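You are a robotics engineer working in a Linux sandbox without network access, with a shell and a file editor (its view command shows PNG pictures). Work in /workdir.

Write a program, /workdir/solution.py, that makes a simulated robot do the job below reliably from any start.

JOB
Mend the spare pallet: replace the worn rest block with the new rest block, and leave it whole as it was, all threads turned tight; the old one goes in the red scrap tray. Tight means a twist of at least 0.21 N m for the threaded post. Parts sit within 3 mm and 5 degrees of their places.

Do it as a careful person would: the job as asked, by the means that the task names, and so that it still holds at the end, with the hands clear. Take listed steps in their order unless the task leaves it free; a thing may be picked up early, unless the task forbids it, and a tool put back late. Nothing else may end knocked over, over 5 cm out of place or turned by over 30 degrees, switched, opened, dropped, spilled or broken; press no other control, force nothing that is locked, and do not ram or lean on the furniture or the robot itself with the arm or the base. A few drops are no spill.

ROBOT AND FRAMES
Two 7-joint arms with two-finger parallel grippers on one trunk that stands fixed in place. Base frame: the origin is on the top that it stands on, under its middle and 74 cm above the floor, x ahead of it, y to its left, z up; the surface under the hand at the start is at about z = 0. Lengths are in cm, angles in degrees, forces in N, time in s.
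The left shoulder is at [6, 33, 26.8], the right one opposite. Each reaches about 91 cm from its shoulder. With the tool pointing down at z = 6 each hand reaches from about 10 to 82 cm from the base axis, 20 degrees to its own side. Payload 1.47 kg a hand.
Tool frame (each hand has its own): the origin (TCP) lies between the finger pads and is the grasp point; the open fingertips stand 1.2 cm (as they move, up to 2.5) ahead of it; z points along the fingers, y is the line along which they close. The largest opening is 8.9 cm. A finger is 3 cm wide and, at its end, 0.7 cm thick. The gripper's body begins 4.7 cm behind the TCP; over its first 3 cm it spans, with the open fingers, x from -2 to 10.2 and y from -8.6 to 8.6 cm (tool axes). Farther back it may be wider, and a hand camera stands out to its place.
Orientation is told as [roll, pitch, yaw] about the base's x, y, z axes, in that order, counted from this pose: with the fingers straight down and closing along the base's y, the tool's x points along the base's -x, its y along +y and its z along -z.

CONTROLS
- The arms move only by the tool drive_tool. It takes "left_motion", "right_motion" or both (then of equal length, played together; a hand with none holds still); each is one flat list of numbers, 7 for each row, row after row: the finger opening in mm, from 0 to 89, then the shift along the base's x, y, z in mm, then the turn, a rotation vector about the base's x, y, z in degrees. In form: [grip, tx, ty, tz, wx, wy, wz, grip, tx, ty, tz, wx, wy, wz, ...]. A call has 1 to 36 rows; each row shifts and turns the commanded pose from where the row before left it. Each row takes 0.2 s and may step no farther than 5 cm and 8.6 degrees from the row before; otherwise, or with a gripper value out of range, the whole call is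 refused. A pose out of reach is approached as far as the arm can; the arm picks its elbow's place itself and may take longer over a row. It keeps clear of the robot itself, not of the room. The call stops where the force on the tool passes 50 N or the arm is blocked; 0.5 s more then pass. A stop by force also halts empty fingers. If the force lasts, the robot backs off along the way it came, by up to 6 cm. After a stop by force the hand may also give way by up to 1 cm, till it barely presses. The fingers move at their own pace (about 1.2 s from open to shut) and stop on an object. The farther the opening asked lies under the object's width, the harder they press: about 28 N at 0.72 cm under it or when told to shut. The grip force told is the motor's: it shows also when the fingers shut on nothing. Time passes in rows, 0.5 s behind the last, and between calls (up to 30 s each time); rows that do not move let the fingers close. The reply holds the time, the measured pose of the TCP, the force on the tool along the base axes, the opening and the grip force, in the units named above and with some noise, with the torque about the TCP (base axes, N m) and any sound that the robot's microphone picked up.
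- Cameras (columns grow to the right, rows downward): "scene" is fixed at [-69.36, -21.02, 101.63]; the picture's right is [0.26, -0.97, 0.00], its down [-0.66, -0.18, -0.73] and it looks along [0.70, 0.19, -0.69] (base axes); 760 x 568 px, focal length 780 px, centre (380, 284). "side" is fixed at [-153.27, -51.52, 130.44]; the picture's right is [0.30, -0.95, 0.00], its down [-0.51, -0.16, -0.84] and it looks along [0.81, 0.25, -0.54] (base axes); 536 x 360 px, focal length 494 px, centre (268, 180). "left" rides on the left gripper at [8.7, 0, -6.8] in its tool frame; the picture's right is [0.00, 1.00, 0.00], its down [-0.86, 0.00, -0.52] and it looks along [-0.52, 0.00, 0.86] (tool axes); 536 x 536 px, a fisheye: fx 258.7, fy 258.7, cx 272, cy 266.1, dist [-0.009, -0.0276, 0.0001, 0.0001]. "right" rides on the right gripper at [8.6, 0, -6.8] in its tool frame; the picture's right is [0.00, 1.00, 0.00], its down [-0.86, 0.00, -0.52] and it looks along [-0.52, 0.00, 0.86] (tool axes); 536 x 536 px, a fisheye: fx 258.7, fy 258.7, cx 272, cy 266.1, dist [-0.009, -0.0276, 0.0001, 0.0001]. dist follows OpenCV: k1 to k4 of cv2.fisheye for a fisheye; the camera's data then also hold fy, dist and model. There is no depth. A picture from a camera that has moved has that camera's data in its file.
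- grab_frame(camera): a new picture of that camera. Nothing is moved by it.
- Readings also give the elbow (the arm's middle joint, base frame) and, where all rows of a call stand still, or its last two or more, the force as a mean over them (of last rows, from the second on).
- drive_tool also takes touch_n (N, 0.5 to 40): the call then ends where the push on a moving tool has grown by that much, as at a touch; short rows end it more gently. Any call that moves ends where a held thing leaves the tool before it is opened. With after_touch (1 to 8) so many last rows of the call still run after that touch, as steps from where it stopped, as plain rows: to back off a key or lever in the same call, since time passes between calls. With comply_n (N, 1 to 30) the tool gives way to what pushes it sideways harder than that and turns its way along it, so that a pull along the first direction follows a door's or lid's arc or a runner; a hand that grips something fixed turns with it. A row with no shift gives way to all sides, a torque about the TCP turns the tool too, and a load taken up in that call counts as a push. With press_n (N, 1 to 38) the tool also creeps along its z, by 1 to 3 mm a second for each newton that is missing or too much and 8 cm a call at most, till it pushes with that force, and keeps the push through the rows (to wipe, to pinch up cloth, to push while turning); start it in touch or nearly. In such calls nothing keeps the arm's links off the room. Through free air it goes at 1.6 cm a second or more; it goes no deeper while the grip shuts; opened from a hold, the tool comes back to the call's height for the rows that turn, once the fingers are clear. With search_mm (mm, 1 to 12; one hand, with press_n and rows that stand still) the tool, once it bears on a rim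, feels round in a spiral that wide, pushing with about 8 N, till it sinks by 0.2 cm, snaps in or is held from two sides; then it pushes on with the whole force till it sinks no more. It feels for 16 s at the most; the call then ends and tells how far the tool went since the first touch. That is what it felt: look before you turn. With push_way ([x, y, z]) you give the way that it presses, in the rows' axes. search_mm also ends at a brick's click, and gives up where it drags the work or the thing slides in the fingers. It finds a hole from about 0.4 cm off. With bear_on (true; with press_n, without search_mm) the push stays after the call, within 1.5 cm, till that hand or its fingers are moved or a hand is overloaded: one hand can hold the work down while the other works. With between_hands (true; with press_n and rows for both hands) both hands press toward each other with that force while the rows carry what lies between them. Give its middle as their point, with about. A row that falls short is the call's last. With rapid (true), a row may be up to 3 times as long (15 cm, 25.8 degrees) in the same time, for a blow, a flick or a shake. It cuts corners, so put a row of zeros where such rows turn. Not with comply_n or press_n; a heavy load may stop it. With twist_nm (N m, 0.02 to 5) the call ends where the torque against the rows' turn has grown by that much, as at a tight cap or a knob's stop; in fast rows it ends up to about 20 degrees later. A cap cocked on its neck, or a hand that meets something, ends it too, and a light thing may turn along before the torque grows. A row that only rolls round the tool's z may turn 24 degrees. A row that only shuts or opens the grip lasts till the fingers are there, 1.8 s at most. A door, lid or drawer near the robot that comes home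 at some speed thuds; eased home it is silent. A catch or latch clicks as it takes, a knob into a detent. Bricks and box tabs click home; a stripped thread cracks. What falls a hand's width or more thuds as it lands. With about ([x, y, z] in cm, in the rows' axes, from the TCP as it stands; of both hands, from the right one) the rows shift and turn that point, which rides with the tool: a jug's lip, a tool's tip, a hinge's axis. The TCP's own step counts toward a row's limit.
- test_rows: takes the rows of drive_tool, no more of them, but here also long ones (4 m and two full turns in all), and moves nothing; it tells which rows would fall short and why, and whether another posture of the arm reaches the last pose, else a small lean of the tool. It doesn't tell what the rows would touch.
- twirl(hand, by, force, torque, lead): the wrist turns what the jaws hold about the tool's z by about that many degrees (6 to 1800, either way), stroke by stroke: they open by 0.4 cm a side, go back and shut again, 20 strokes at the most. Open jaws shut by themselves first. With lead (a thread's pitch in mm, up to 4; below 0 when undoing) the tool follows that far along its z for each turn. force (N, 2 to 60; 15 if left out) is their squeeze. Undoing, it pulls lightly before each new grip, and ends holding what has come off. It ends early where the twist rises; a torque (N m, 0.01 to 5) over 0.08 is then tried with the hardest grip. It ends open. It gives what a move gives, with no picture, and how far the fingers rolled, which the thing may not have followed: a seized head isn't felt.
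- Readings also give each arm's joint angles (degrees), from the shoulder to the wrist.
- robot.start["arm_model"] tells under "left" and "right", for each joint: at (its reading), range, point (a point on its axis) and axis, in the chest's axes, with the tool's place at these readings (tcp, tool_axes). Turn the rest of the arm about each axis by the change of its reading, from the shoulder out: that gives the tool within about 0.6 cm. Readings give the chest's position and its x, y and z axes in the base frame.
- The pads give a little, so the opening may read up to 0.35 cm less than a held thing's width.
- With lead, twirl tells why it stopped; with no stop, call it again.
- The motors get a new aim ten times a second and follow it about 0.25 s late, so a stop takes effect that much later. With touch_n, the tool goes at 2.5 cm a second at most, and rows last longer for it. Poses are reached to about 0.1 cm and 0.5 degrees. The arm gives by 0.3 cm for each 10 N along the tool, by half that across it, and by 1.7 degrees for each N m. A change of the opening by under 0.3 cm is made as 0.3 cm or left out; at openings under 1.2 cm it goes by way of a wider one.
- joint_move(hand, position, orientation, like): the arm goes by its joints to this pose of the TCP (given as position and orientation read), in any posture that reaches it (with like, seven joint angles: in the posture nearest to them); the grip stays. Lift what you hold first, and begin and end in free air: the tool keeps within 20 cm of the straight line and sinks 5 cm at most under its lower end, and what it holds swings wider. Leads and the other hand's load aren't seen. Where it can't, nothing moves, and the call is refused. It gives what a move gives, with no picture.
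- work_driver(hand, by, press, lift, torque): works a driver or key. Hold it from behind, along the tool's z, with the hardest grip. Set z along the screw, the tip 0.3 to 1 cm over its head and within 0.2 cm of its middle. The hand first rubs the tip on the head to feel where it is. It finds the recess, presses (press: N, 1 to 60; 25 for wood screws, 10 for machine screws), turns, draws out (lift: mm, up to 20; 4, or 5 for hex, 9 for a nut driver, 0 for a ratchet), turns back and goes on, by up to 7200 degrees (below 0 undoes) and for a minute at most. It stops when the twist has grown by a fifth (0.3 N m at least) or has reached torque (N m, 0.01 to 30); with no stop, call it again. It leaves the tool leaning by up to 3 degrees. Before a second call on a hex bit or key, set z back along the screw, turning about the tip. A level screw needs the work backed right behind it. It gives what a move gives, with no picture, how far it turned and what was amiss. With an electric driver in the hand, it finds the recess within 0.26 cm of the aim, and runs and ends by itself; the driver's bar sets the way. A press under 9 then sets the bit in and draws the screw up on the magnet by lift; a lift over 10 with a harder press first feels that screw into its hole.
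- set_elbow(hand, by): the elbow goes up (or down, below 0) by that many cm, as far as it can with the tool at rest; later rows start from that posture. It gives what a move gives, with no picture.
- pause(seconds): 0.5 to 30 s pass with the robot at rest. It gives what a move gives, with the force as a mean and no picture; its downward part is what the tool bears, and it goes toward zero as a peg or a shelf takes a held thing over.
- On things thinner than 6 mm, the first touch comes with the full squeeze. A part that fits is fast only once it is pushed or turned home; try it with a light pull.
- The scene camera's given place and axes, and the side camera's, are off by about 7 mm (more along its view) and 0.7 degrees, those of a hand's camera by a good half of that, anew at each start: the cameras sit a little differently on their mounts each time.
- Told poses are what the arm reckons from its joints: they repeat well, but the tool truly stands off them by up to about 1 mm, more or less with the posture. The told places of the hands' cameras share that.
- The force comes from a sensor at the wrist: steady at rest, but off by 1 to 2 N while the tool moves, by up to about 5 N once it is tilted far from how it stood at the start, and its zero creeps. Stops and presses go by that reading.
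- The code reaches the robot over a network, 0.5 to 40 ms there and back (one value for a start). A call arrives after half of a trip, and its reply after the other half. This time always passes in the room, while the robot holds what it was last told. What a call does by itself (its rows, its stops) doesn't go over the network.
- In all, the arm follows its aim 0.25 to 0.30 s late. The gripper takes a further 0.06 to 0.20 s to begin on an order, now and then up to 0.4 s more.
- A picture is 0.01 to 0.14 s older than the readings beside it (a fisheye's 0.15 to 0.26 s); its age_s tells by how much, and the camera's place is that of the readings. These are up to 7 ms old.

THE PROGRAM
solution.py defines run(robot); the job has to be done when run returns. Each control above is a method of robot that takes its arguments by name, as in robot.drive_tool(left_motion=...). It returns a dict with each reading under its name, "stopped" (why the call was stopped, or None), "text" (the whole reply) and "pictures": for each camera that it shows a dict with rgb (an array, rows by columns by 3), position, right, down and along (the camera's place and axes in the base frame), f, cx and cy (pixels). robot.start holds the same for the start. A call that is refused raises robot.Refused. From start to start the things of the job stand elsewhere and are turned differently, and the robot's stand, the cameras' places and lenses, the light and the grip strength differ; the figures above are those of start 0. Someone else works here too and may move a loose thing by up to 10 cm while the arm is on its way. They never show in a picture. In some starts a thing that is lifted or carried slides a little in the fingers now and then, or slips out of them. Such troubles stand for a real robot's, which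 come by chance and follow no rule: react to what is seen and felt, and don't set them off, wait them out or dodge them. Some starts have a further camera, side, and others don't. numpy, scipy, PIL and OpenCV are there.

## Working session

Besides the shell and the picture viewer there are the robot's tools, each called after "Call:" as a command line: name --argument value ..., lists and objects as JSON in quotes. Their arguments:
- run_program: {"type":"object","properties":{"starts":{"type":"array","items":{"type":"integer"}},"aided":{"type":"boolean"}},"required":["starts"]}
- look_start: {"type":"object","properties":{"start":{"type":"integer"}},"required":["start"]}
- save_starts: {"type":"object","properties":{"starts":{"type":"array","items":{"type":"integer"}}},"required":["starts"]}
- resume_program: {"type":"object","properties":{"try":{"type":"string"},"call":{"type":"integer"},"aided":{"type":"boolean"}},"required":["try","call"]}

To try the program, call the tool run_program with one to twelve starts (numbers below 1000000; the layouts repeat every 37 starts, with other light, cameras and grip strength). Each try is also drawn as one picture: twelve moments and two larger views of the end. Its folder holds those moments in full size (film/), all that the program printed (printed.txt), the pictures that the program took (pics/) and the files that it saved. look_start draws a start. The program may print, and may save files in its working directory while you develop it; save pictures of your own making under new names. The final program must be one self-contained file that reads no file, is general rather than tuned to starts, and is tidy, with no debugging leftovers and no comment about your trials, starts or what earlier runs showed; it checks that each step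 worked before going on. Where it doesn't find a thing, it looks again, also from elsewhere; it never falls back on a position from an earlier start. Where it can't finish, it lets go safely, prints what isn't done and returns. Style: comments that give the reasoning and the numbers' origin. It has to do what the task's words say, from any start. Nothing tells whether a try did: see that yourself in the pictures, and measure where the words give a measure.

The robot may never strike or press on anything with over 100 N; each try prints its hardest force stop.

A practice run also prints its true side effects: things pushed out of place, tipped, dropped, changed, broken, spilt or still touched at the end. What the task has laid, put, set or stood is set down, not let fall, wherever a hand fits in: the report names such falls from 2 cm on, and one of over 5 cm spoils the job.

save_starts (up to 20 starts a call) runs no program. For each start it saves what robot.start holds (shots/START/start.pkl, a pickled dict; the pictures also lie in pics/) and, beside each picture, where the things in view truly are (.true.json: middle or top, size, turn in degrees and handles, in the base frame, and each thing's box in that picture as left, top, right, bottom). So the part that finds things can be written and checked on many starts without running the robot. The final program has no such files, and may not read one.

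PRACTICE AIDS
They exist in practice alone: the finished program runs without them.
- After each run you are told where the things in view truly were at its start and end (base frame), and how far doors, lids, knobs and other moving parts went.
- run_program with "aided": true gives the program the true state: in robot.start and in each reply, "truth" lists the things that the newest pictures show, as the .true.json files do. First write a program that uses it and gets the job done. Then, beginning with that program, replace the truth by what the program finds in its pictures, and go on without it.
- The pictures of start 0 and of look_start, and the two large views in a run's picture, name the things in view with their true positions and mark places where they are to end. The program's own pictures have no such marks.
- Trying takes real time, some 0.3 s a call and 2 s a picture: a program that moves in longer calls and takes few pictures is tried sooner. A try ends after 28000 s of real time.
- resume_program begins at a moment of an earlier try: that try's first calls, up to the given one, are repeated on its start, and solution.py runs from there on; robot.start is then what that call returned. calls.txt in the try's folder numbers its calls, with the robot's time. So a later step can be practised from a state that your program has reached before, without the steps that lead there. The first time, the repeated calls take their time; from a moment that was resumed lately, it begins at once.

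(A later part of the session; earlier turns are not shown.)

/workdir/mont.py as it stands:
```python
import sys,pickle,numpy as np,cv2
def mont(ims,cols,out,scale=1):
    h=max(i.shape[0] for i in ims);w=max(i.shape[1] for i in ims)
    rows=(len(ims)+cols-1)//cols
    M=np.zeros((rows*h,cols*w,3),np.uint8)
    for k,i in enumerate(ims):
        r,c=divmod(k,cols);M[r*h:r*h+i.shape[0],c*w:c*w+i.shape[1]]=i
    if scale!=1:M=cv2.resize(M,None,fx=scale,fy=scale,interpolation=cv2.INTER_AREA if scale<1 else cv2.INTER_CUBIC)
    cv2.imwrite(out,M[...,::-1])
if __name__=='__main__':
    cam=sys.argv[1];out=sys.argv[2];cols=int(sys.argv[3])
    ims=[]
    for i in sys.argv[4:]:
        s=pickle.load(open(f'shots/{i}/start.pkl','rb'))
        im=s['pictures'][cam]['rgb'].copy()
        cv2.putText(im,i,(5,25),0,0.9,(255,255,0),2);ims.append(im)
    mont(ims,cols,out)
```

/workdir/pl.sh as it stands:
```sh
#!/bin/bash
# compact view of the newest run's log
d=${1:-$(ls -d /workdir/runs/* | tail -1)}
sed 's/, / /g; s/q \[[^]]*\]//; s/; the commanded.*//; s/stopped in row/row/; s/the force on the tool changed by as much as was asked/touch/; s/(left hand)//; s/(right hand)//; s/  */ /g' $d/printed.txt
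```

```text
truly, at the start (base frame, cm): new rest block middle [21.0, 2.9, 3.3], turned -168.0 degrees; keeper plate middle [23.2, 25.0, 4.1], turned -90.0 degrees; threaded post middle [23.2, 31.0, 11.5], turned -90.0 degrees; threaded post middle [23.2, 19.0, 11.5], turned -90.0 degrees; worn rest block middle [23.2, 25.0, 5.7], turned -90.0 degrees; red scrap tray top [50.0, 1.7, 0.4], turned -60.0 degrees; leaflet middle [51.5, 37.2, 13.3], turned -96.0 degrees; scrap tray middle [50.0, 1.7, 2.5], turned -60.0 degrees; spare pallet middle [28.5, 25.0, 3.0], turned -90.0 degrees; post stand middle [18.5, 46.8, 1.5], turned -83.0 degrees
truly, at the end (base frame, cm): new rest block middle [21.0, 2.8, 3.3], turned -168.0 degrees; keeper plate middle [23.2, 25.0, 4.1], turned -90.0 degrees; threaded post middle [23.2, 31.0, 11.5], turned -90.0 degrees; threaded post middle [23.2, 19.0, 11.5], turned -90.0 degrees; worn rest block middle [23.2, 25.0, 5.7], turned -90.0 degrees; red scrap tray top [50.0, 1.7, 0.4], turned -60.0 degrees; spare pallet middle [28.5, 25.0, 3.0], turned -90.0 degrees; scrap tray middle [50.0, 1.7, 2.5], turned -60.0 degrees
rip t 91.6 [21.05, 2.82, 5.17] [-0.2, 0.1, -168.0] F [ 0.16  0.07 -0.76] T [0.01, 0.01, 0.0] w 6.05 0.1 q [24, -5, 41, 156, 7, 28, 71]   
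line t 93.2 [21.04, 2.84, 15.95] [-0.1, 0.2, -168.0] F [ 0.4 -0.1 -0.4] T [0.01, 0.06, 0.0] w 6.05 0.1 q [29, -25, 34, 149, 17, 53, 62]   
   TRUTH [('new rest block', [21.0, 2.8, 3.3], -168.0, 0)]
arc t 93.9 [20.98, 2.76, 15.96] [0.1, -0.3, -168.0] F [ 0.2  0.3 -0.5] T [-0.04, 0.03, 0.0] w 6.05 0.1 q [29, -25, 34, 149, 17, 53, 62]   
line t 95.1 [20.99, 2.77, 15.96] [0.1, -0.3, -168.0] F [ 0.17  0.19 -0.45] T [-0.03, 0.03, 0.0] w 6.05 0.0 q [29, -25, 34, 149, 17, 53, 62]   
line t 100.0 [21.04, 2.74, 5.12] [0.0, -0.3, -168.1] F [ 0.2 -0.1 -0.5] T [0.01, 0.04, 0.0] w 6.05 0.0 q [24, -5, 41, 156, 8, 28, 70]   
grip t 101.9 [21.04, 2.74, 5.13] [0.1, -0.3, -168.1] F [ 0.2  -0.01 -0.34] T [-0.01, -0.02, 0.0] w 3.39 28.1 q [24, -5, 41, 156, 8, 28, 70]   
INHAND grip [ 0.04  0.03 -1.83] 0 0 3.39 
line t 103.5 [21.03, 2.79, 7.19] [0.1, -0.3, -168.1] F [ 0.3  0.1 -2.4] T [-0.01, 0.03, 0.0] w 3.39 27.6 q [25, -10, 40, 155, 12, 33, 66]   
INHAND 2cm [ 0.02 -0.02 -1.79] 0 0 3.39 
line t 105.8 [20.98, 2.81, 27.98] [0.1, -0.3, -168.0] F [ 0.4  0.1 -2.4] T [-0.02, 0.06, -0.01] w 3.39 28.3 q [28, -32, 28, 134, 15, 75, 61]   
INHAND up [-0.03  0.01 -1.78] 0 0 3.39 
arc t 108.3 [23.21, 25.0, 27.99] [0.2, -0.4, -138.2] F [ 0.1  0.1 -2.1] T [-0.02, 0.02, 0.01] w 3.39 28.4 q [14, -61, 6, 152, 6, 89, 59]   
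INHAND over [-0.01 -0.01 -1.79] 0 0 3.39 
arc t 110.9 [21.0, 2.72, 27.99] [0.3, 0.0, -168.0] F [ 0.4 -0.1 -2.5] T [0.02, 0.06, -0.01] w 3.39 28.0 q [28, -32, 29, 134, 16, 75, 61]   
INHAND back [ 0.    0.01 -1.79] 0 0 3.39 
line t 113.7 [21.06, 2.74, 7.0] [0.1, -0.1, -168.0] F [ 0.46 -0.24 -2.77] T [0.04, 0.05, -0.01] w 3.39 27.6 q [24, -10, 42, 155, 12, 33, 67]   
INHAND down [ 0.06  0.02 -1.8 ] 0 0 3.39 
line t 115.5 [21.02, 2.82, 5.15] [0.0, -0.1, -168.0] F [ 0.  -0.1 -2.2] T [0.01, 0.0, 0.0] w 3.39 27.5 q [22, -5, 43, 156, 8, 28, 70] STOP stopped in row 7 (left hand): the force on the tool changed by as much as was asked; the commanded pose now lies on the row's line, as far along as the tool got 
grip t 116.8 [21.02, 2.82, 5.15] [0.0, -0.1, -168.0] F [ 0.16  0.04 -0.73] T [-0.01, 0.03, 0.0] w 6.05 0.0 q [22, -5, 43, 156, 8, 28, 70]   
line t 118.4 [20.99, 2.75, 16.06] [0.1, -0.1, -168.0] F [ 0.2  0.  -0.3] T [-0.01, 0.02, -0.01] w 6.05 0.1 q [27, -25, 35, 149, 18, 54, 61]   
   TRUTH [('new rest block', [21.0, 2.8, 3.3], -168.0, 0)]

start 36: the program ran to its end; ended at 105 s after 69 calls; force stops 0; side effects: none; picture: runs/011_start36/film.png
truly, at the start (base frame, cm): new rest block middle [11.0, 8.9, 3.3], turned -113.0 degrees; keeper plate middle [27.0, 22.5, 4.1], turned -135.0 degrees; threaded post middle [31.3, 26.7, 11.5], turned -135.0 degrees; threaded post middle [22.8, 18.2, 11.5], turned -135.0 degrees; worn rest block middle [27.0, 22.5, 5.7], turned -135.0 degrees; red scrap tray top [13.7, -9.7, 0.4], turned -142.0 degrees
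truly, at the end (base frame, cm): new rest block middle [11.0, 8.9, 3.3], turned -113.0 degrees; keeper plate middle [27.0, 22.5, 4.1], turned -135.0 degrees; threaded post middle [31.3, 26.7, 11.5], turned -135.0 degrees; threaded post middle [22.8, 18.2, 11.5], turned -135.0 degrees; worn rest block middle [27.0, 22.5, 5.7], turned -135.0 degrees; red scrap tray top [13.7, -9.7, 0.4], turned -142.0 degrees; scrap tray middle [13.7, -9.7, 2.5], turned -142.0 degrees; spare pallet middle [30.7, 18.8, 3.0], turned -135.0 degrees
ng as the tool got 
grip t 79.4 [10.89, 8.91, 5.18] [-0.2, -0.1, 67.0] F [ 0.08  0.21 -0.22] T [-0.01, 0.0, -0.01] w 6.05 0.1 q [74, -23, 6, 173, 4, 30, -37]   
line t 80.9 [10.89, 8.92, 15.96] [-0.3, 0.0, 67.0] F [-0.1  0.2  0.2] T [-0.04, -0.01, -0.01] w 6.05 0.1 q [74, -44, 5, 165, 4, 59, -38]   
   TRUTH [('new rest block', [10.9, 8.9, 3.3], -113.0, 0)]
arc t 81.7 [10.91, 8.9, 15.95] [0.3, -0.2, 67.1] F [ 0.   0.1 -0.1] T [-0.03, 0.0, -0.01] w 6.05 0.1 q [74, -43, 5, 164, 4, 59, -38]   
line t 82.8 [10.9, 8.91, 15.95] [0.3, -0.2, 67.1] F [0.01 0.19 0.  ] T [-0.04, 0.03, -0.01] w 6.05 0.1 q [74, -43, 5, 164, 4, 59, -38]   
line t 87.7 [10.96, 8.92, 5.17] [0.3, -0.2, 67.0] F [0.2 0.3 0. ] T [-0.05, 0.03, 0.0] w 6.05 0.1 q [73, -23, 6, 173, 5, 30, -38]   
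grip t 89.5 [10.91, 8.86, 5.15] [0.3, -0.2, 67.1] F [0.07 0.1  0.17] T [-0.09, 0.02, -0.01] w 3.4 27.6 q [74, -23, 6, 173, 5, 30, -38]   
INHAND grip [ 0.03  0.02 -1.85] -180 0 3.4 
line t 91.0 [10.94, 8.9, 7.15] [0.3, -0.2, 67.1] F [-0.3  0.2 -2. ] T [-0.01, -0.03, -0.02] w 3.4 27.7 q [74, -28, 6, 172, 5, 36, -38]   
INHAND 2cm [-0.02  0.03 -1.85] -180 0 3.4 
line t 93.3 [10.91, 8.94, 27.98] [0.3, -0.2, 67.1] F [ 0.   0.1 -2.2] T [-0.01, 0.0, -0.01] w 3.4 28.5 q [73, -47, 4, 146, 3, 81, -38]   
INHAND up [ 0.04  0.02 -2.28] -180 0 3.4 
arc t 95.5 [26.99, 22.5, 28.01] [0.4, -0.2, 96.9] F [-0.1  0.2 -2.2] T [-0.03, -0.01, -0.02] w 3.4 27.5 q [51, -52, -17, 147, -13, 85, -41]   
INHAND over [-0.01 -0.03 -2.31] 180 0 3.4 
arc t 97.7 [10.87, 8.91, 27.9] [0.3, 0.1, 67.0] F [ 0.   0.2 -2.3] T [-0.03, 0.02, -0.01] w 3.4 28.1 q [73, -48, 4, 147, 3, 81, -38]   
INHAND back [ 0.01 -0.04 -2.3 ] -180 1 3.4 
line t 100.4 [10.91, 8.94, 7.0] [0.3, 0.2, 67.1] F [ 0.06 -0.15 -2.41] T [-0.06, 0.03, 0.0] w 3.4 28.4 q [74, -28, 6, 173, 6, 36, -38]   
INHAND down [-0.03 -0.02 -2.3 ] -180 1 3.4 
line t 102.0 [10.91, 8.83, 5.6] [0.3, 0.2, 67.1] F [-0.1  0.2 -1.9] T [-0.05, -0.02, -0.01] w 3.4 27.8 q [74, -24, 6, 173, 6, 31, -38] STOP stopped in row 6 (left hand): the force on the tool changed by as much as was asked; the commanded pose now lies on the row's line, as far along as the tool got 
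grip t 103.4 [10.96, 8.92, 5.59] [0.3, 0.2, 67.1] F [ 0.03  0.18 -0.44] T [-0.04, 0.02, -0.01] w 6.05 0.0 q [74, -24, 6, 173, 6, 31, -39]   
line t 104.9 [10.93, 8.88, 16.01] [0.2, 0.3, 67.1] F [ 0.   0.2 -0.2] T [-0.05, -0.01, -0.02] w 6.05 0.2 q [73, -44, 5, 164, 5, 59, -38]   
   TRUTH [('new rest block', [11.0, 8.9, 3.3], -113.0, 0)]

start 15: the program ran to its end; ended at 112 s after 69 calls; force stops 0; side effects: none; picture: runs/011_start15/film.png
truly, at the start (base frame, cm): new rest block middle [11.0, 4.5, 3.3], turned 48.0 degrees; keeper plate middle [27.0, 22.5, 4.1], turned -135.0 degrees; threaded post middle [31.3, 26.7, 11.5], turned -135.0 degrees; threaded post middle [22.8, 18.2, 11.5], turned -135.0 degrees; worn rest block middle [27.0, 22.5, 5.7], turned -135.0 degrees; red scrap tray top [14.7, -11.5, 0.4], turned -137.0 degrees; leaflet middle [51.0, -4.3, 13.3], turned -139.0 degrees; scrap tray middle [14.7, -11.5, 2.5], turned -137.0 degrees
truly, at the end (base frame, cm): new rest block middle [10.9, 4.5, 3.3], turned 48.0 degrees; keeper plate middle [27.0, 22.5, 4.1], turned -135.0 degrees; threaded post middle [31.3, 26.7, 11.5], turned -135.0 degrees; threaded post middle [22.8, 18.2, 11.5], turned -135.0 degrees; worn rest block middle [27.0, 22.5, 5.7], turned -135.0 degrees; red scrap tray top [14.7, -11.5, 0.4], turned -137.0 degrees; scrap tray middle [14.7, -11.5, 2.5], turned -137.0 degrees; spare pallet middle [30.7, 18.8, 3.0], turned -135.0 degrees; leaflet middle [51.0, -4.3, 13.3], turned -139.0 degrees
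, as far along as the tool got 
grip t 84.3 [10.89, 4.55, 5.2] [-0.1, 0.0, 48.1] F [-0.28 -0.46 -0.49] T [0.07, -0.04, 0.0] w 6.05 0.1 q [67, -14, 15, 165, 7, 28, -56]   
line t 85.9 [10.95, 4.57, 16.01] [-0.2, 0.0, 48.1] F [ 0.1 -0.4 -0.1] T [0.05, 0.02, 0.0] w 6.05 0.1 q [68, -33, 12, 158, 8, 54, -58]   
   TRUTH [('new rest block', [10.9, 4.5, 3.3], 48.0, 0)]
arc t 86.7 [10.94, 4.46, 15.99] [-0.1, -0.1, 48.1] F [-0.1 -0.3 -0.4] T [0.05, -0.01, 0.0] w 6.05 0.0 q [68, -32, 12, 158, 8, 54, -58]   
line t 87.9 [10.94, 4.47, 15.98] [-0.1, 0.0, 48.1] F [-0.15 -0.33 -0.33] T [0.07, 0.0, 0.0] w 6.05 0.1 q [68, -32, 12, 158, 8, 54, -58]   
line t 92.9 [10.92, 4.48, 5.15] [0.0, -0.1, 47.6] F [-0.3 -0.4 -0.1] T [0.05, -0.04, 0.0] w 6.05 0.0 q [67, -13, 15, 165, 7, 28, -57]   
grip t 94.9 [10.91, 4.47, 5.16] [0.0, -0.1, 47.6] F [-0.2  -0.38  0.05] T [0.05, -0.07, 0.0] w 3.41 27.7 q [67, -13, 15, 165, 7, 28, -57]   
INHAND grip [ 0.01  0.03 -1.86] 0 0 3.41 
line t 96.5 [10.91, 4.5, 7.15] [0.0, -0.1, 47.6] F [-0.1 -0.4 -2.4] T [0.05, -0.01, 0.0] w 3.41 27.9 q [67, -18, 14, 164, 8, 33, -58]   
INHAND 2cm [-0.01  0.01 -1.85] 0 0 3.41 
line t 98.9 [10.92, 4.47, 27.97] [0.1, -0.1, 47.7] F [-0.4 -0.3 -2.1] T [0.02, -0.04, 0.0] w 3.41 28.2 q [67, -38, 10, 141, 6, 77, -59]   
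INHAND up [-0.07 -0.04 -1.87] 0 0 3.41 
arc t 101.5 [26.94, 22.56, 27.92] [0.3, 0.2, 77.8] F [-0.2 -0.6 -2.2] T [0.09, -0.02, 0.01] w 3.41 28.2 q [45, -52, -13, 148, -10, 84, -64]   
INHAND over [-0.06  0.02 -1.82] 0 0 3.41 
arc t 104.1 [10.86, 4.49, 28.0] [0.0, 0.0, 47.9] F [-0.2  0.  -1.9] T [0.02, 0.0, 0.02] w 3.41 27.4 q [67, -38, 10, 141, 7, 77, -59]   
INHAND back [-0.03  0.05 -1.9 ] 0 0 3.41 
line t 106.9 [10.9, 4.51, 6.97] [0.2, 0.0, 47.9] F [-0.03 -0.77 -2.39] T [0.02, 0.0, -0.01] w 3.41 28.1 q [66, -18, 16, 164, 9, 33, -58]   
INHAND down [-0.01 -0.01 -1.87] 0 0 3.41 
line t 108.8 [10.9, 4.56, 5.15] [0.2, 0.0, 48.0] F [-0.3 -0.6 -2.2] T [0.08, -0.04, 0.0] w 3.41 28.3 q [66, -14, 16, 165, 8, 28, -58] STOP stopped in row 7 (left hand): the force on the tool changed by as much as was asked; the commanded pose now lies on the row's line, as far along as the tool got 
grip t 110.0 [10.93, 4.43, 5.16] [0.2, 0.0, 48.0] F [-0.14 -0.36 -0.58] T [0.05, -0.02, -0.01] w 6.05 0.0 q [66, -13, 16, 165, 8, 28, -58]   
line t 111.6 [10.88, 4.52, 16.0] [0.2, 0.0, 48.0] F [-0.2  0.1 -0.4] T [0.0, -0.02, 0.0] w 6.05 0.0 q [67, -33, 14, 158, 9, 55, -59]   
   TRUTH [('new rest block', [10.9, 4.5, 3.3], 48.0, 0)]
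```

```bash
cd /workdir; for d in $(ls -d runs/* | tail -12); do echo $d; ./pl.sh $d | grep -E 'INHAND|MOVED|TIPPED|BLOCKED|Error|Refused|short|blocked' | sed 's/INHAND//' | awk '{k=$2$3$4$5$6$7$8; if ($1=="grip"||NF>9||NF<5) print; else printf "%s", ""}' | cut -c1-150; done
```

```text
runs/011_start10
 grip [ 0.01 -0.04 -2.04] -180 0 3.4 
 grip [-0.04 0.02 -1.87] -180 0 3.4 
 grip [ 0.02 -0.01 -1.83] -180 0 3.4 
runs/011_start13
 grip [ 0.01 0.1 -1.96] -180 0 3.4 
 grip [-0.1 0.07 -1.84] -180 0 3.4 
 grip [-0.06 0.07 -1.87] -180 0 3.4 
 up [ 0.06 -0.11 -18.92] 179 0 2.04 row 7 : the held thing left the tool
runs/011_start14
BLOCKED
BLOCKED
BLOCKED
runs/011_start15
 grip [-0.09 -0.01 -1.9 ] 0 0 3.41 
 grip [-0.02 -0.01 -1.87] 0 0 3.41 
 grip [ 0.01 0.03 -1.86] 0 0 3.41 
runs/011_start16
 grip [ 0.04 0. -2.06] 0 0 3.39 
 grip [-0. 0.01 -1.92] 0 0 3.39 
 grip [ 0.02 -0.03 -1.93] 0 0 3.39 
 up [ -0.19 -2.11 -14.45] -39 45 2.04 row 6 : the held thing left the tool
runs/011_start20
 grip [-0.04 0.09 -1.98] 0 0 3.39 
 grip [-0.04 0.07 -1.91] 0 0 3.39 
 grip [-0.06 0.09 -1.95] 0 0 3.39 
runs/011_start3
 grip [-0.08 -0.04 -2.02] 0 0 3.4 
 grip [-0.14 0.05 -1.92] 0 0 3.4 
 back [ -0.9 0.4 -23.91] -2 0 2.05 row 9 : the held thing left the tool
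 grip [-0.08 -0.01 -1.93] 0 0 3.4 
runs/011_start34
 grip [ 4.72 -2.03 -1.92] 0 0 1.98 
 grip [ 0.06 -0.01 -1.86] 0 0 3.39 
 grip [ 0.04 0.03 -1.83] 0 0 3.39 
runs/011_start36
 grip [ 0.05 0.04 -1.87] -180 0 3.4 
 grip [-0.02 -0.06 -1.86] -180 0 3.4 
 grip [ 0.03 0.02 -1.85] -180 0 3.4 
runs/011_start5
 grip [-0.02 -0.03 -1.93] -180 0 3.4 
 up [ -1.18 3.97 -17.9 ] -102 100 2.01 row 6 : the held thing left the tool
TIPPED {'name': 'new rest block' 'centre': [25.4 -41.9 2.2] 'size': [7.2 5.2 6.6] 'yaw': 1.0 'tilt': 100 'foot_top_z': [-0.9 5.3]}
runs/011_start7
 grip [-0.07 0.05 -1.98] 0 0 3.39 
 grip [-0.05 -0.02 -1.87] 0 0 3.39 
 grip [ 0.03 0.03 -1.91] 0 0 3.39 
runs/011_start8
 grip [-0.02 -0.03 -1.99] 0 0 3.41 
 grip [ 0.03 -0.09 -1.84] 0 0 3.41 
 grip [-0.13 -0.05 -1.89] 0 0 3.41 
```

```bash
cd /workdir; ls; cat lib1.py; cat cam.py
```

```text
cam.py
corr2.npy
lay.txt
layouts.py
lib0.py
lib1.py
mont.py
pal2.npy
pics
pl.sh
probe.py
probe_dis.py
runs
shots
showp.py
solution.py
start0
t1.py
t2.py
tab.py
v
import numpy as np, pickle, time
from scipy.spatial.transform import Rotation as Rot
def Rof(o): return Rot.from_euler('xyz',o,degrees=True).as_matrix()
def Rz(a): return Rof([0,0,a])
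def wrap(a): return (a+180)%360-180
class Arm:
    def __init__(s,robot,hand):
        s.r=robot;s.h=hand;s.last=robot.start if 'left_position' in robot.start else robot.pause(seconds=0.5)
        s.grip=s.last[hand+'_gripper_width']*10
        s.sh=np.array([6,33 if hand=='left' else -33.]);s.sync()
    def sync(s): s.cp=s.p;s.cR=s.R
    @property
    def p(s): return np.array(s.last[s.h+'_position'],float)
    @property
    def R(s): return Rof(s.last[s.h+'_orientation'])
    @property
    def yaw(s): return np.degrees(np.arctan2(s.cR[1,0],s.cR[0,0]))
    @property
    def F(s): return np.array(s.last.get(s.h+'_mean force',s.last[s.h+'_force']))
    def az(s,p): return np.degrees(np.arctan2(p[1]-s.sh[1],p[0]-s.sh[0]))
    def show(s,tag):
        l=s.last;h=s.h
        extra=[x for x in l['text'].split('\n') if not x.startswith(('right','chest','left','t:','stopped'))]
        print(tag,'t',l['t'],l[h+'_position'],l[h+'_orientation'],'F',s.F,'T',l[h+'_wrist_torque'],'w',l[h+'_gripper_width'],l[h+'_gripper_force'],'q',[round(v) for v in l[h+'_joint angles']],'STOP' if l['stopped'] else '',l['stopped'] or '',extra or '')
    def play(s,poses,tag='',**k):
        for i in range(0,len(poses),36):
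            rows=[]
            for p,R,g in poses[i:i+36]:
                g=min(g,89)
                rows+=[g,*((p-s.cp)*10),*Rot.from_matrix(R@s.cR.T).as_rotvec(degrees=True)];s.cp,s.cR,s.grip=np.array(p,float),R,g
            s.last=s.r.drive_tool(**{s.h+'_motion':[float(x) for x in rows]},**k)
            if s.last['stopped'] or 'press_n' in k or 'comply_n' in k: s.sync();break
        s.show(tag);return s.last
    def line(s,p,R=None,step=2.5,hold=0,tag='line',**k):
        p=np.array(p,float);R=s.cR if R is None else R;w=Rot.from_matrix(R@s.cR.T).as_rotvec()
        n=int(max(1,np.ceil(np.linalg.norm(p-s.cp)/step),np.ceil(np.degrees(np.linalg.norm(w))/8)))
        P=[(s.cp+(p-s.cp)*t,Rot.from_rotvec(w*t).as_matrix()@s.cR,s.grip) for t in np.arange(1,n+1)/n]
        return s.play(P+[P[-1]]*hold,tag,**k)
    def arc(s,p,yaw,hold=0,tag='arc'):
        def pol(p,yaw): a=s.az(p);return np.array([a,np.linalg.norm(p[:2]-s.sh),p[2],a+180+wrap(yaw-a-180)])
        if s.cR[2,2]<0.9999: s.line(s.cp,Rz(s.yaw))
        p=np.array(p,float);A,B=pol(s.cp,s.yaw),pol(p,yaw);D=B-A
        n=int(max(1,np.ceil(abs(D[3])/8),np.ceil(np.linalg.norm([np.radians(D[0])*max(A[1],B[1]),D[1],D[2]])/3)))
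        P=[]
        for t in np.arange(1,n+1)/n:
            a,r,z,y=A+D*t;P.append((np.array([*(s.sh+r*np.array([np.cos(np.radians(a)),np.sin(np.radians(a))])),z]),Rz(y),s.grip))
        return s.play(P+[P[-1]]*hold,tag)
    def roll(s,by,tag='roll',rate=23.9,**k):
        n=int(np.ceil(abs(by)/rate));return s.play([(s.cp,Rz(by*i/n)@s.cR,s.grip) for i in range(1,n+1)],tag,**k)
    def setgrip(s,g,hold=0): return s.play([(s.cp,s.cR,g)]*(1+hold),'grip')
    def still(s,n=3,tag='still',**k): return s.play([(s.cp,s.cR,s.grip)]*n,tag,**k)
    def call(s,name,**k):
        s.last=getattr(s.r,name)(**k);s.sync();s.show(name);return s.last
    def look(s,name,cam=None):
        r=s.r.grab_frame(camera=cam or s.h);r['reading']=s.last
        pickle.dump(r,open(name+'.pkl','wb'))
        return r
    def truth(s,*names):
        print('   TRUTH',[(t['name'],t.get('centre'),t['yaw'],t.get('tilt')) for t in s.last.get('truth',[]) if t['name'] in names])
def D(a): return np.array([np.cos(np.radians(a)),np.sin(np.radians(a)),0])
Z=np.array([0,0,1.])
import numpy as np,cv2,pickle
from scipy.spatial.transform import Rotation as Rot
class Cam:
    def __init__(s,pic,corr=None):
        s.rgb=pic['rgb'];s.f=pic['f'];s.fy=pic.get('fy',s.f);s.cx=pic['cx'];s.cy=pic['cy']
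        s.k=np.array(pic['dist']) if 'dist' in pic else None
        A=np.array([pic['right'],pic['down'],pic['along']],float).T
        u,_,vt=np.linalg.svd(A);s.R0=u@vt;s.p0=np.array(pic['position'],float)
        s.set(corr)
    def set(s,c):
        c=np.zeros(6) if c is None else c
        s.p=s.p0+s.R0@c[:3];s.R=s.R0@Rot.from_rotvec(np.radians(c[3:6])).as_matrix();return s
    def project(s,P):
        q=(np.asarray(P,float)-s.p)@s.R
        if s.k is None: return np.stack([s.cx+s.f*q[...,0]/q[...,2],s.cy+s.fy*q[...,1]/q[...,2]],-1)
        r=np.hypot(q[...,0],q[...,1])+1e-12;t=np.arctan2(r,q[...,2]);t2=t*t;k=s.k
        d=t*(1+t2*(k[0]+t2*(k[1]+t2*(k[2]+t2*k[3]))))/r
        return np.stack([s.cx+s.f*q[...,0]*d,s.cy+s.fy*q[...,1]*d],-1)
    def ray(s,uv):
        uv=np.asarray(uv,float);x=(uv[...,0]-s.cx)/s.f;y=(uv[...,1]-s.cy)/s.fy
        if s.k is None: d=np.stack([x,y,np.ones_like(x)],-1)
        else:
            rd=np.hypot(x,y)+1e-12;t=rd.copy();k=s.k
            for _ in range(12):
                t2=t*t;t=rd/(1+t2*(k[0]+t2*(k[1]+t2*(k[2]+t2*k[3]))))
            d=np.stack([np.sin(t)*x/rd,np.sin(t)*y/rd,np.cos(t)],-1)
        d=d@s.R.T;return d/np.linalg.norm(d,axis=-1,keepdims=True)
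    def onplane(s,uv,z):
        d=s.ray(uv);return s.p+d*((z-s.p[2])/d[...,2])[...,None]
    def ortho(s,c,yaw,z,w,h,res):
        a=np.radians(yaw);ex=np.array([np.cos(a),np.sin(a),0]);ey=np.array([-np.sin(a),np.cos(a),0])
        X,Y=np.meshgrid(np.arange(-w/2,w/2+1e-6,res),-np.arange(-h/2,h/2+1e-6,res))
        P=np.array([c[0],c[1],z])+X[...,None]*ex+Y[...,None]*ey
        uv=s.project(P).astype(np.float32)
        return cv2.remap(s.rgb,uv[...,0],uv[...,1],cv2.INTER_CUBIC)
def load(f,corr=None):
    r=pickle.load(open(f,'rb'));return Cam(list(r['pictures'].values())[0],corr)
def grid(im,w,h,res):
    im=im.copy()
    for x in range(-int(w/2),int(w/2)+1):
        u=int(round((x+w/2)/res));cv2.line(im,(u,0),(u,8 if x%5 else 16),(255,0,0),1)
    for y in range(-int(h/2),int(h/2)+1):
        v=int(round((h/2-y)/res));cv2.line(im,(0,v),(8 if y%5 else 16,v),(255,0,0),1)
    return im
```

```bash
cd /workdir; cat t2.py; cat probe.py; cat probe_dis.py; nproc; free -g
```

```text
from cam import *
from scipy.optimize import least_squares
from scipy.ndimage import map_coordinates
import glob
fs=['runs/006_start2/c%d.pkl'%i for i in range(5)]+['runs/010_start2/%s.pkl'%n for n in 'k0 k1 k2 k4 k7 w0 w2 w3 e0 e1'.split()]
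cams=[load(f) for f in fs]
def fr(x):
    a=np.radians(x[2]);return np.array([x[0],x[1],2.4]),np.array([np.cos(a),np.sin(a),0]),np.array([-np.sin(a),np.cos(a),0])
def hole(c,P,R=1.2,res=0.04):
    g=c.ortho(P,0,P[2],2*R+1.6,2*R+1.6,res).astype(np.float32).mean(2)
    n=int(0.8/res);yy,xx=np.mgrid[-n:n+1,-n:n+1]*res;T=(np.hypot(xx,yy)>0.48).astype(np.float32)
    m=cv2.matchTemplate(g,cv2.GaussianBlur(T,(0,0),1.5),cv2.TM_CCOEFF_NORMED);_,s,_,(u,v)=cv2.minMaxLoc(m)
    cen=np.array([u+n,v+n],float)
    th=np.arange(24)*np.pi/12;d=np.stack([np.cos(th),np.sin(th)],1);rr=np.arange(0.1,0.8,0.02)/res
    for it in range(2):
        pr=map_coordinates(g,[cen[1]+d[:,1,None]*rr,cen[0]+d[:,0,None]*rr],order=1)
        lo=pr[:,:4].mean();hi=pr[:,-4:].mean(1)
        r=rr[0]+(1-np.clip((pr-lo)/(hi[:,None]-lo),0,1)).sum(1)*(rr[1]-rr[0])
        cen+=2*(r[:,None]*d).mean(0)
    q=P+np.array([(cen[0]*res-R-0.8),-(cen[1]*res-R-0.8),0])
    return s,c.project(q),r.mean()*res,r.std()*res
x=np.array([*np.load('corr2.npy'),30.7,18.75,-135,13.25,7.5])
obs=[]
for i,c in enumerate(cams):
    c.set(x[:6]);C,ex,ey=fr(x[6:])
    for sx,sy in [(1,1),(1,-1),(-1,1),(-1,-1)]:
        P=C+ex*13.25*sx+ey*7.5*sy;uv=c.project(P)
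        if np.hypot(*(uv-268))>260: continue
        s,p,r,sd=hole(c,P)
        if s>0.8 and sd<0.06: obs.append((i,sx,sy,p,r))
def res(x):
    out=[];C,ex,ey=fr(x[6:])
    for i,sx,sy,p,_ in obs: out+=list(cams[i].set(x[:6]).project(C+ex*x[9]*sx+ey*x[10]*sy)-p)
    return np.array(out)
allobs=obs
for name,obs in (('first5',[o for o in allobs if o[0]<5]),('all',allobs)):
    r=least_squares(res,x,loss='soft_l1',f_scale=0.3)
    np.set_printoptions(suppress=True,linewidth=200)
    print(name,len(obs),r.x.round(3),np.abs(r.fun).mean());print((np.sqrt(np.diag(np.linalg.inv(r.jac.T@r.jac)))*0.2).round(3))
for o,f in zip(obs,r.fun.reshape(-1,2)):print(o[:3],f.round(2),round(o[4],2),end='; ')
np.save('corr2.npy',r.x[:6]);np.save('pal2.npy',r.x[6:9])
for c in cams:c.set(r.x[:6])
from mont import mont
C,ex,ey=fr(r.x[6:]);S=C-ey*5.25
ims=[grid(cams[k].ortho(S,r.x[8],z,20,8,0.02),20,8,0.02) for k,z in ((7,4.6),(5,4.6),(13,2.4),(14,2.4),(10,9.0),(10,3.6))]
mont(ims,2,'v/a.png')
am=pickle.load(open('shots/2/start.pkl','rb'))['arm_model']['left']
def fk(q):
    R=np.eye(3);t=np.zeros(3)
    for a,p,d in zip(am['axis'],am['point'],np.array(q)-am['at']):
        a=np.array(a);Q=Rot.from_rotvec(a/np.linalg.norm(a)*np.radians(d)).as_matrix();p=np.array(p)
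        t=t+R@(p-Q@p);R=R@Q
    return R@np.array(am['tcp'])+t+[0,0,26.8],R@np.array(am['tool_axes']).T
rd=[pickle.load(open(f,'rb'))['reading'] for f in fs]
P0=[c.p0.copy() for c in cams];RR=[c.R0.copy() for c in cams]
tcp=[np.array(r['left_position']) for r in rd];Q=[np.array(r['left_joint angles']) for r in rd]
print([ (fk(q)[0]-t).round(2) for q,t in zip(Q,tcp)][:5])
def res2(x,mode):
    for i,c in enumerate(cams):
        if mode=='tilt':
            W=Rot.from_rotvec([x[9],x[10],0],degrees=True).as_matrix();dp=0
        else:
            p0,R0=fk(Q[i]);p1,R1=fk(Q[i]+x[9:16]);W=R1@R0.T;dp=p1-p0
        c.R0=W@RR[i];c.p0=tcp[i]+dp+W@(P0[i]-tcp[i])
    return np.r_[res(np.r_[x[:9],13.2,7.45]),x[9:]*0.2/0.2,x[:6]*0.2/0.4]
for name,obs in (('first5',[o for o in allobs if o[0]<5]),('all',allobs)):
  for mode,n in (('tilt',2),('joint',7)):
    r=least_squares(res2,np.r_[x[:9],np.zeros(n)],loss='soft_l1',f_scale=0.3,args=(mode,))
    print(name,mode,r.x.round(3),np.abs(r.fun[:2*len(obs)]).mean().round(3));print('     ',(np.sqrt(np.diag(np.linalg.inv(r.jac.T@r.jac)))*0.2).round(3))
    if mode=='joint':print('  dp',[(fk(Q[i]+r.x[9:])[0]-fk(Q[i])[0]).round(2) for i in (0,1,5,7,14)])
def run(robot):
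    T={}
    def upd(r):
        for t in r.get('truth',[]): T[t['name']]=t
    upd(robot.start)
    C=np.array(T['worn rest block']['centre'])*[1,1,0];py=T['worn rest block']['yaw']
    h='left' if C[1]>0 else 'right';a=Arm(robot,h)
    b=Arm(robot,'left' if h=='right' else 'right')
    if np.linalg.norm(b.p[:2]-C[:2])<50:
        b.line([*b.p[:2],38]);az=b.az(b.p);b.line([*(b.sh+D(az)[:2]*28),42])
    a.line([*a.p[:2],34])
    az=a.az(C);side=wrap(a.yaw-a.az(a.p)-180)
    k=0
    for rel,r,z in ((120,4,30),(60,2,25),(0,0,29),(-60,2,25),(-120,4,27)):
        rel*=np.sign(side)
        a.arc(C+D(az)*r+Z*z,az+180+rel,hold=2);upd(a.look('c%d'%k));k+=1
    upd(a.look('scene','scene'))
    a.line([*a.cp[:2],30])
    for n,z in (('post stand',20),('red scrap tray',24)):
        if n in T:
            p=np.array(T[n].get('centre',T[n].get('top')))*[1,1,0]
            a.arc(p+Z*30,a.az(p)+180);a.line(p+Z*z,hold=2);upd(a.look(n.split()[-1]));a.line(p+Z*30)
    for it in range(3):
        t=T['new rest block'];p=np.array(t['centre'])*[1,1,0];y=t['yaw']
        if t['tilt']>5: print('TIPPED',t);break
        if abs(wrap(y-a.az(p)-180))>90:y+=180
        a.grip=60
        if it==0: a.arc(p+Z*30,y)
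        else: a.arc(p+Z*16,y)
        a.line(p+Z*16,hold=2);r=a.look('b%d'%it);upd(r)
        t=T['new rest block'];q=np.array(t['centre'])*[1,1,0]
        if np.linalg.norm(q-p)>0.3: print('MOVED',p,q);continue
        if a.line(p+Z*5.2,touch_n=5)['stopped']:
            print('BLOCKED');a.truth('new rest block');a.line(p+Z*16);upd(a.last);continue
        a.setgrip(20,2);a.look('g%d'%it)
        def rel(tag):
            upd(a.last);t=T['new rest block'];print('INHAND',tag,(a.R.T@(np.array(t['centre'])-a.p)).round(2),round(wrap(t['yaw']-a.yaw)),t['tilt'],a.last[h+'_gripper_width'],a.last['stopped'] or '')
            return a.last['stopped']
        rel('grip');ok=True
        for tag,f in (('2cm',lambda:a.line(p+Z*7.2,step=0.5)),('up',lambda:a.line(p+Z*28)),('over',lambda:a.arc(C+Z*28,y+30)),('back',lambda:a.arc(p+Z*28,y)),('down',lambda:a.line(p+Z*7,hold=2))):
            f()
            if rel(tag): ok=False;break
        a.look('h%d'%it)
        if ok:a.line(p+Z*3,step=0.4,touch_n=4)
        a.setgrip(60);a.line([*a.cp[:2],max(16,a.cp[2])]);a.look('z%d'%it);upd(a.last);a.truth('new rest block')
def run(robot):
    a=Arm(robot,'left')
    C=np.array([27.0,22.45,0]);ex=D(-135)
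    S=np.array([37.25,44.5,0]);es=D(-76)
    a.grip=45;a.line([*C[:2],27],Rz(-135))
    p=C-ex*6;a.arc([*p[:2],26],90);a.line([*p[:2],17.5]);a.setgrip(20,2);a.roll(120)
    assert not a.line(a.cp+Z*2,step=0.3,touch_n=12)['stopped'];a.still();a.line([*a.cp[:2],30]);a.truth('threaded post')
    peg=S-es*3.5
    a.arc([*peg[:2],30],a.az(peg)+180+45);a.line([*peg[:2],17],hold=2)
    a.line([*peg[:2],13.0],touch_n=5,step=0.3);a.setgrip(45);a.line([*peg[:2],26]);a.truth('threaded post','post stand')
    a.grip=70;a.arc([*C[:2],26],-135);a.line([*C[:2],13],hold=2);a.look('k0')
    a.line([*C[:2],9],hold=2);a.look('k1')
    a.line([*C[:2],5.7],touch_n=5,hold=2);a.look('k2')
    a.setgrip(45,2);a.look('k3')
    a.line([*C[:2],13],touch_n=12,step=0.5);a.still();a.look('k4');a.truth('keeper plate','worn rest block')
    K=np.array([45,25,0.])
    a.line([*C[:2],16]);a.line([*K[:2],16],hold=2);a.look('k5');a.line([*K[:2],5]);a.line([*K[:2],0],touch_n=4,step=0.3);a.setgrip(70);a.truth('keeper plate')
    a.line([*K[:2],10],hold=2);a.look('k6')
    a.line([*(K[:2]+ex[:2]*7),10],hold=2);a.look('k7')
    a.line([*C[:2],14],hold=2);a.look('w0');a.look('w0s','scene')
    a.grip=60;a.line([*C[:2],7.5],hold=2,touch_n=5);a.look('w1');a.setgrip(20,2);a.look('w2')
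    a.line([*C[:2],10],touch_n=15,step=0.3);a.line([*C[:2],16]);a.still();a.look('w3');a.look('w3s','scene');a.truth('worn rest block')
    T=np.array([16,-8.1,0]);a.arc([*T[:2],18],-106+180,hold=2);a.look('w4');a.line([*T[:2],9]);a.line([*T[:2],4],touch_n=4,step=0.3);a.setgrip(55);a.line([*T[:2],20]);a.truth('worn rest block','scrap tray')
    a.grip=89;a.arc([*C[:2],18],-135);a.line([*C[:2],7],hold=2);a.look('e0');a.look('e0s','scene')
    a.line([*C[:2],14]);a.arc([*(C[:2]+[-2,2]),12],135,hold=2);a.line([*a.cp[:2],7],hold=2);a.look('e1');a.line([*C[:2],14])
2
               total        used        free      shared  buff/cache   available
Mem:               3           0           3           0           0           3
Swap:              0           0           0
```

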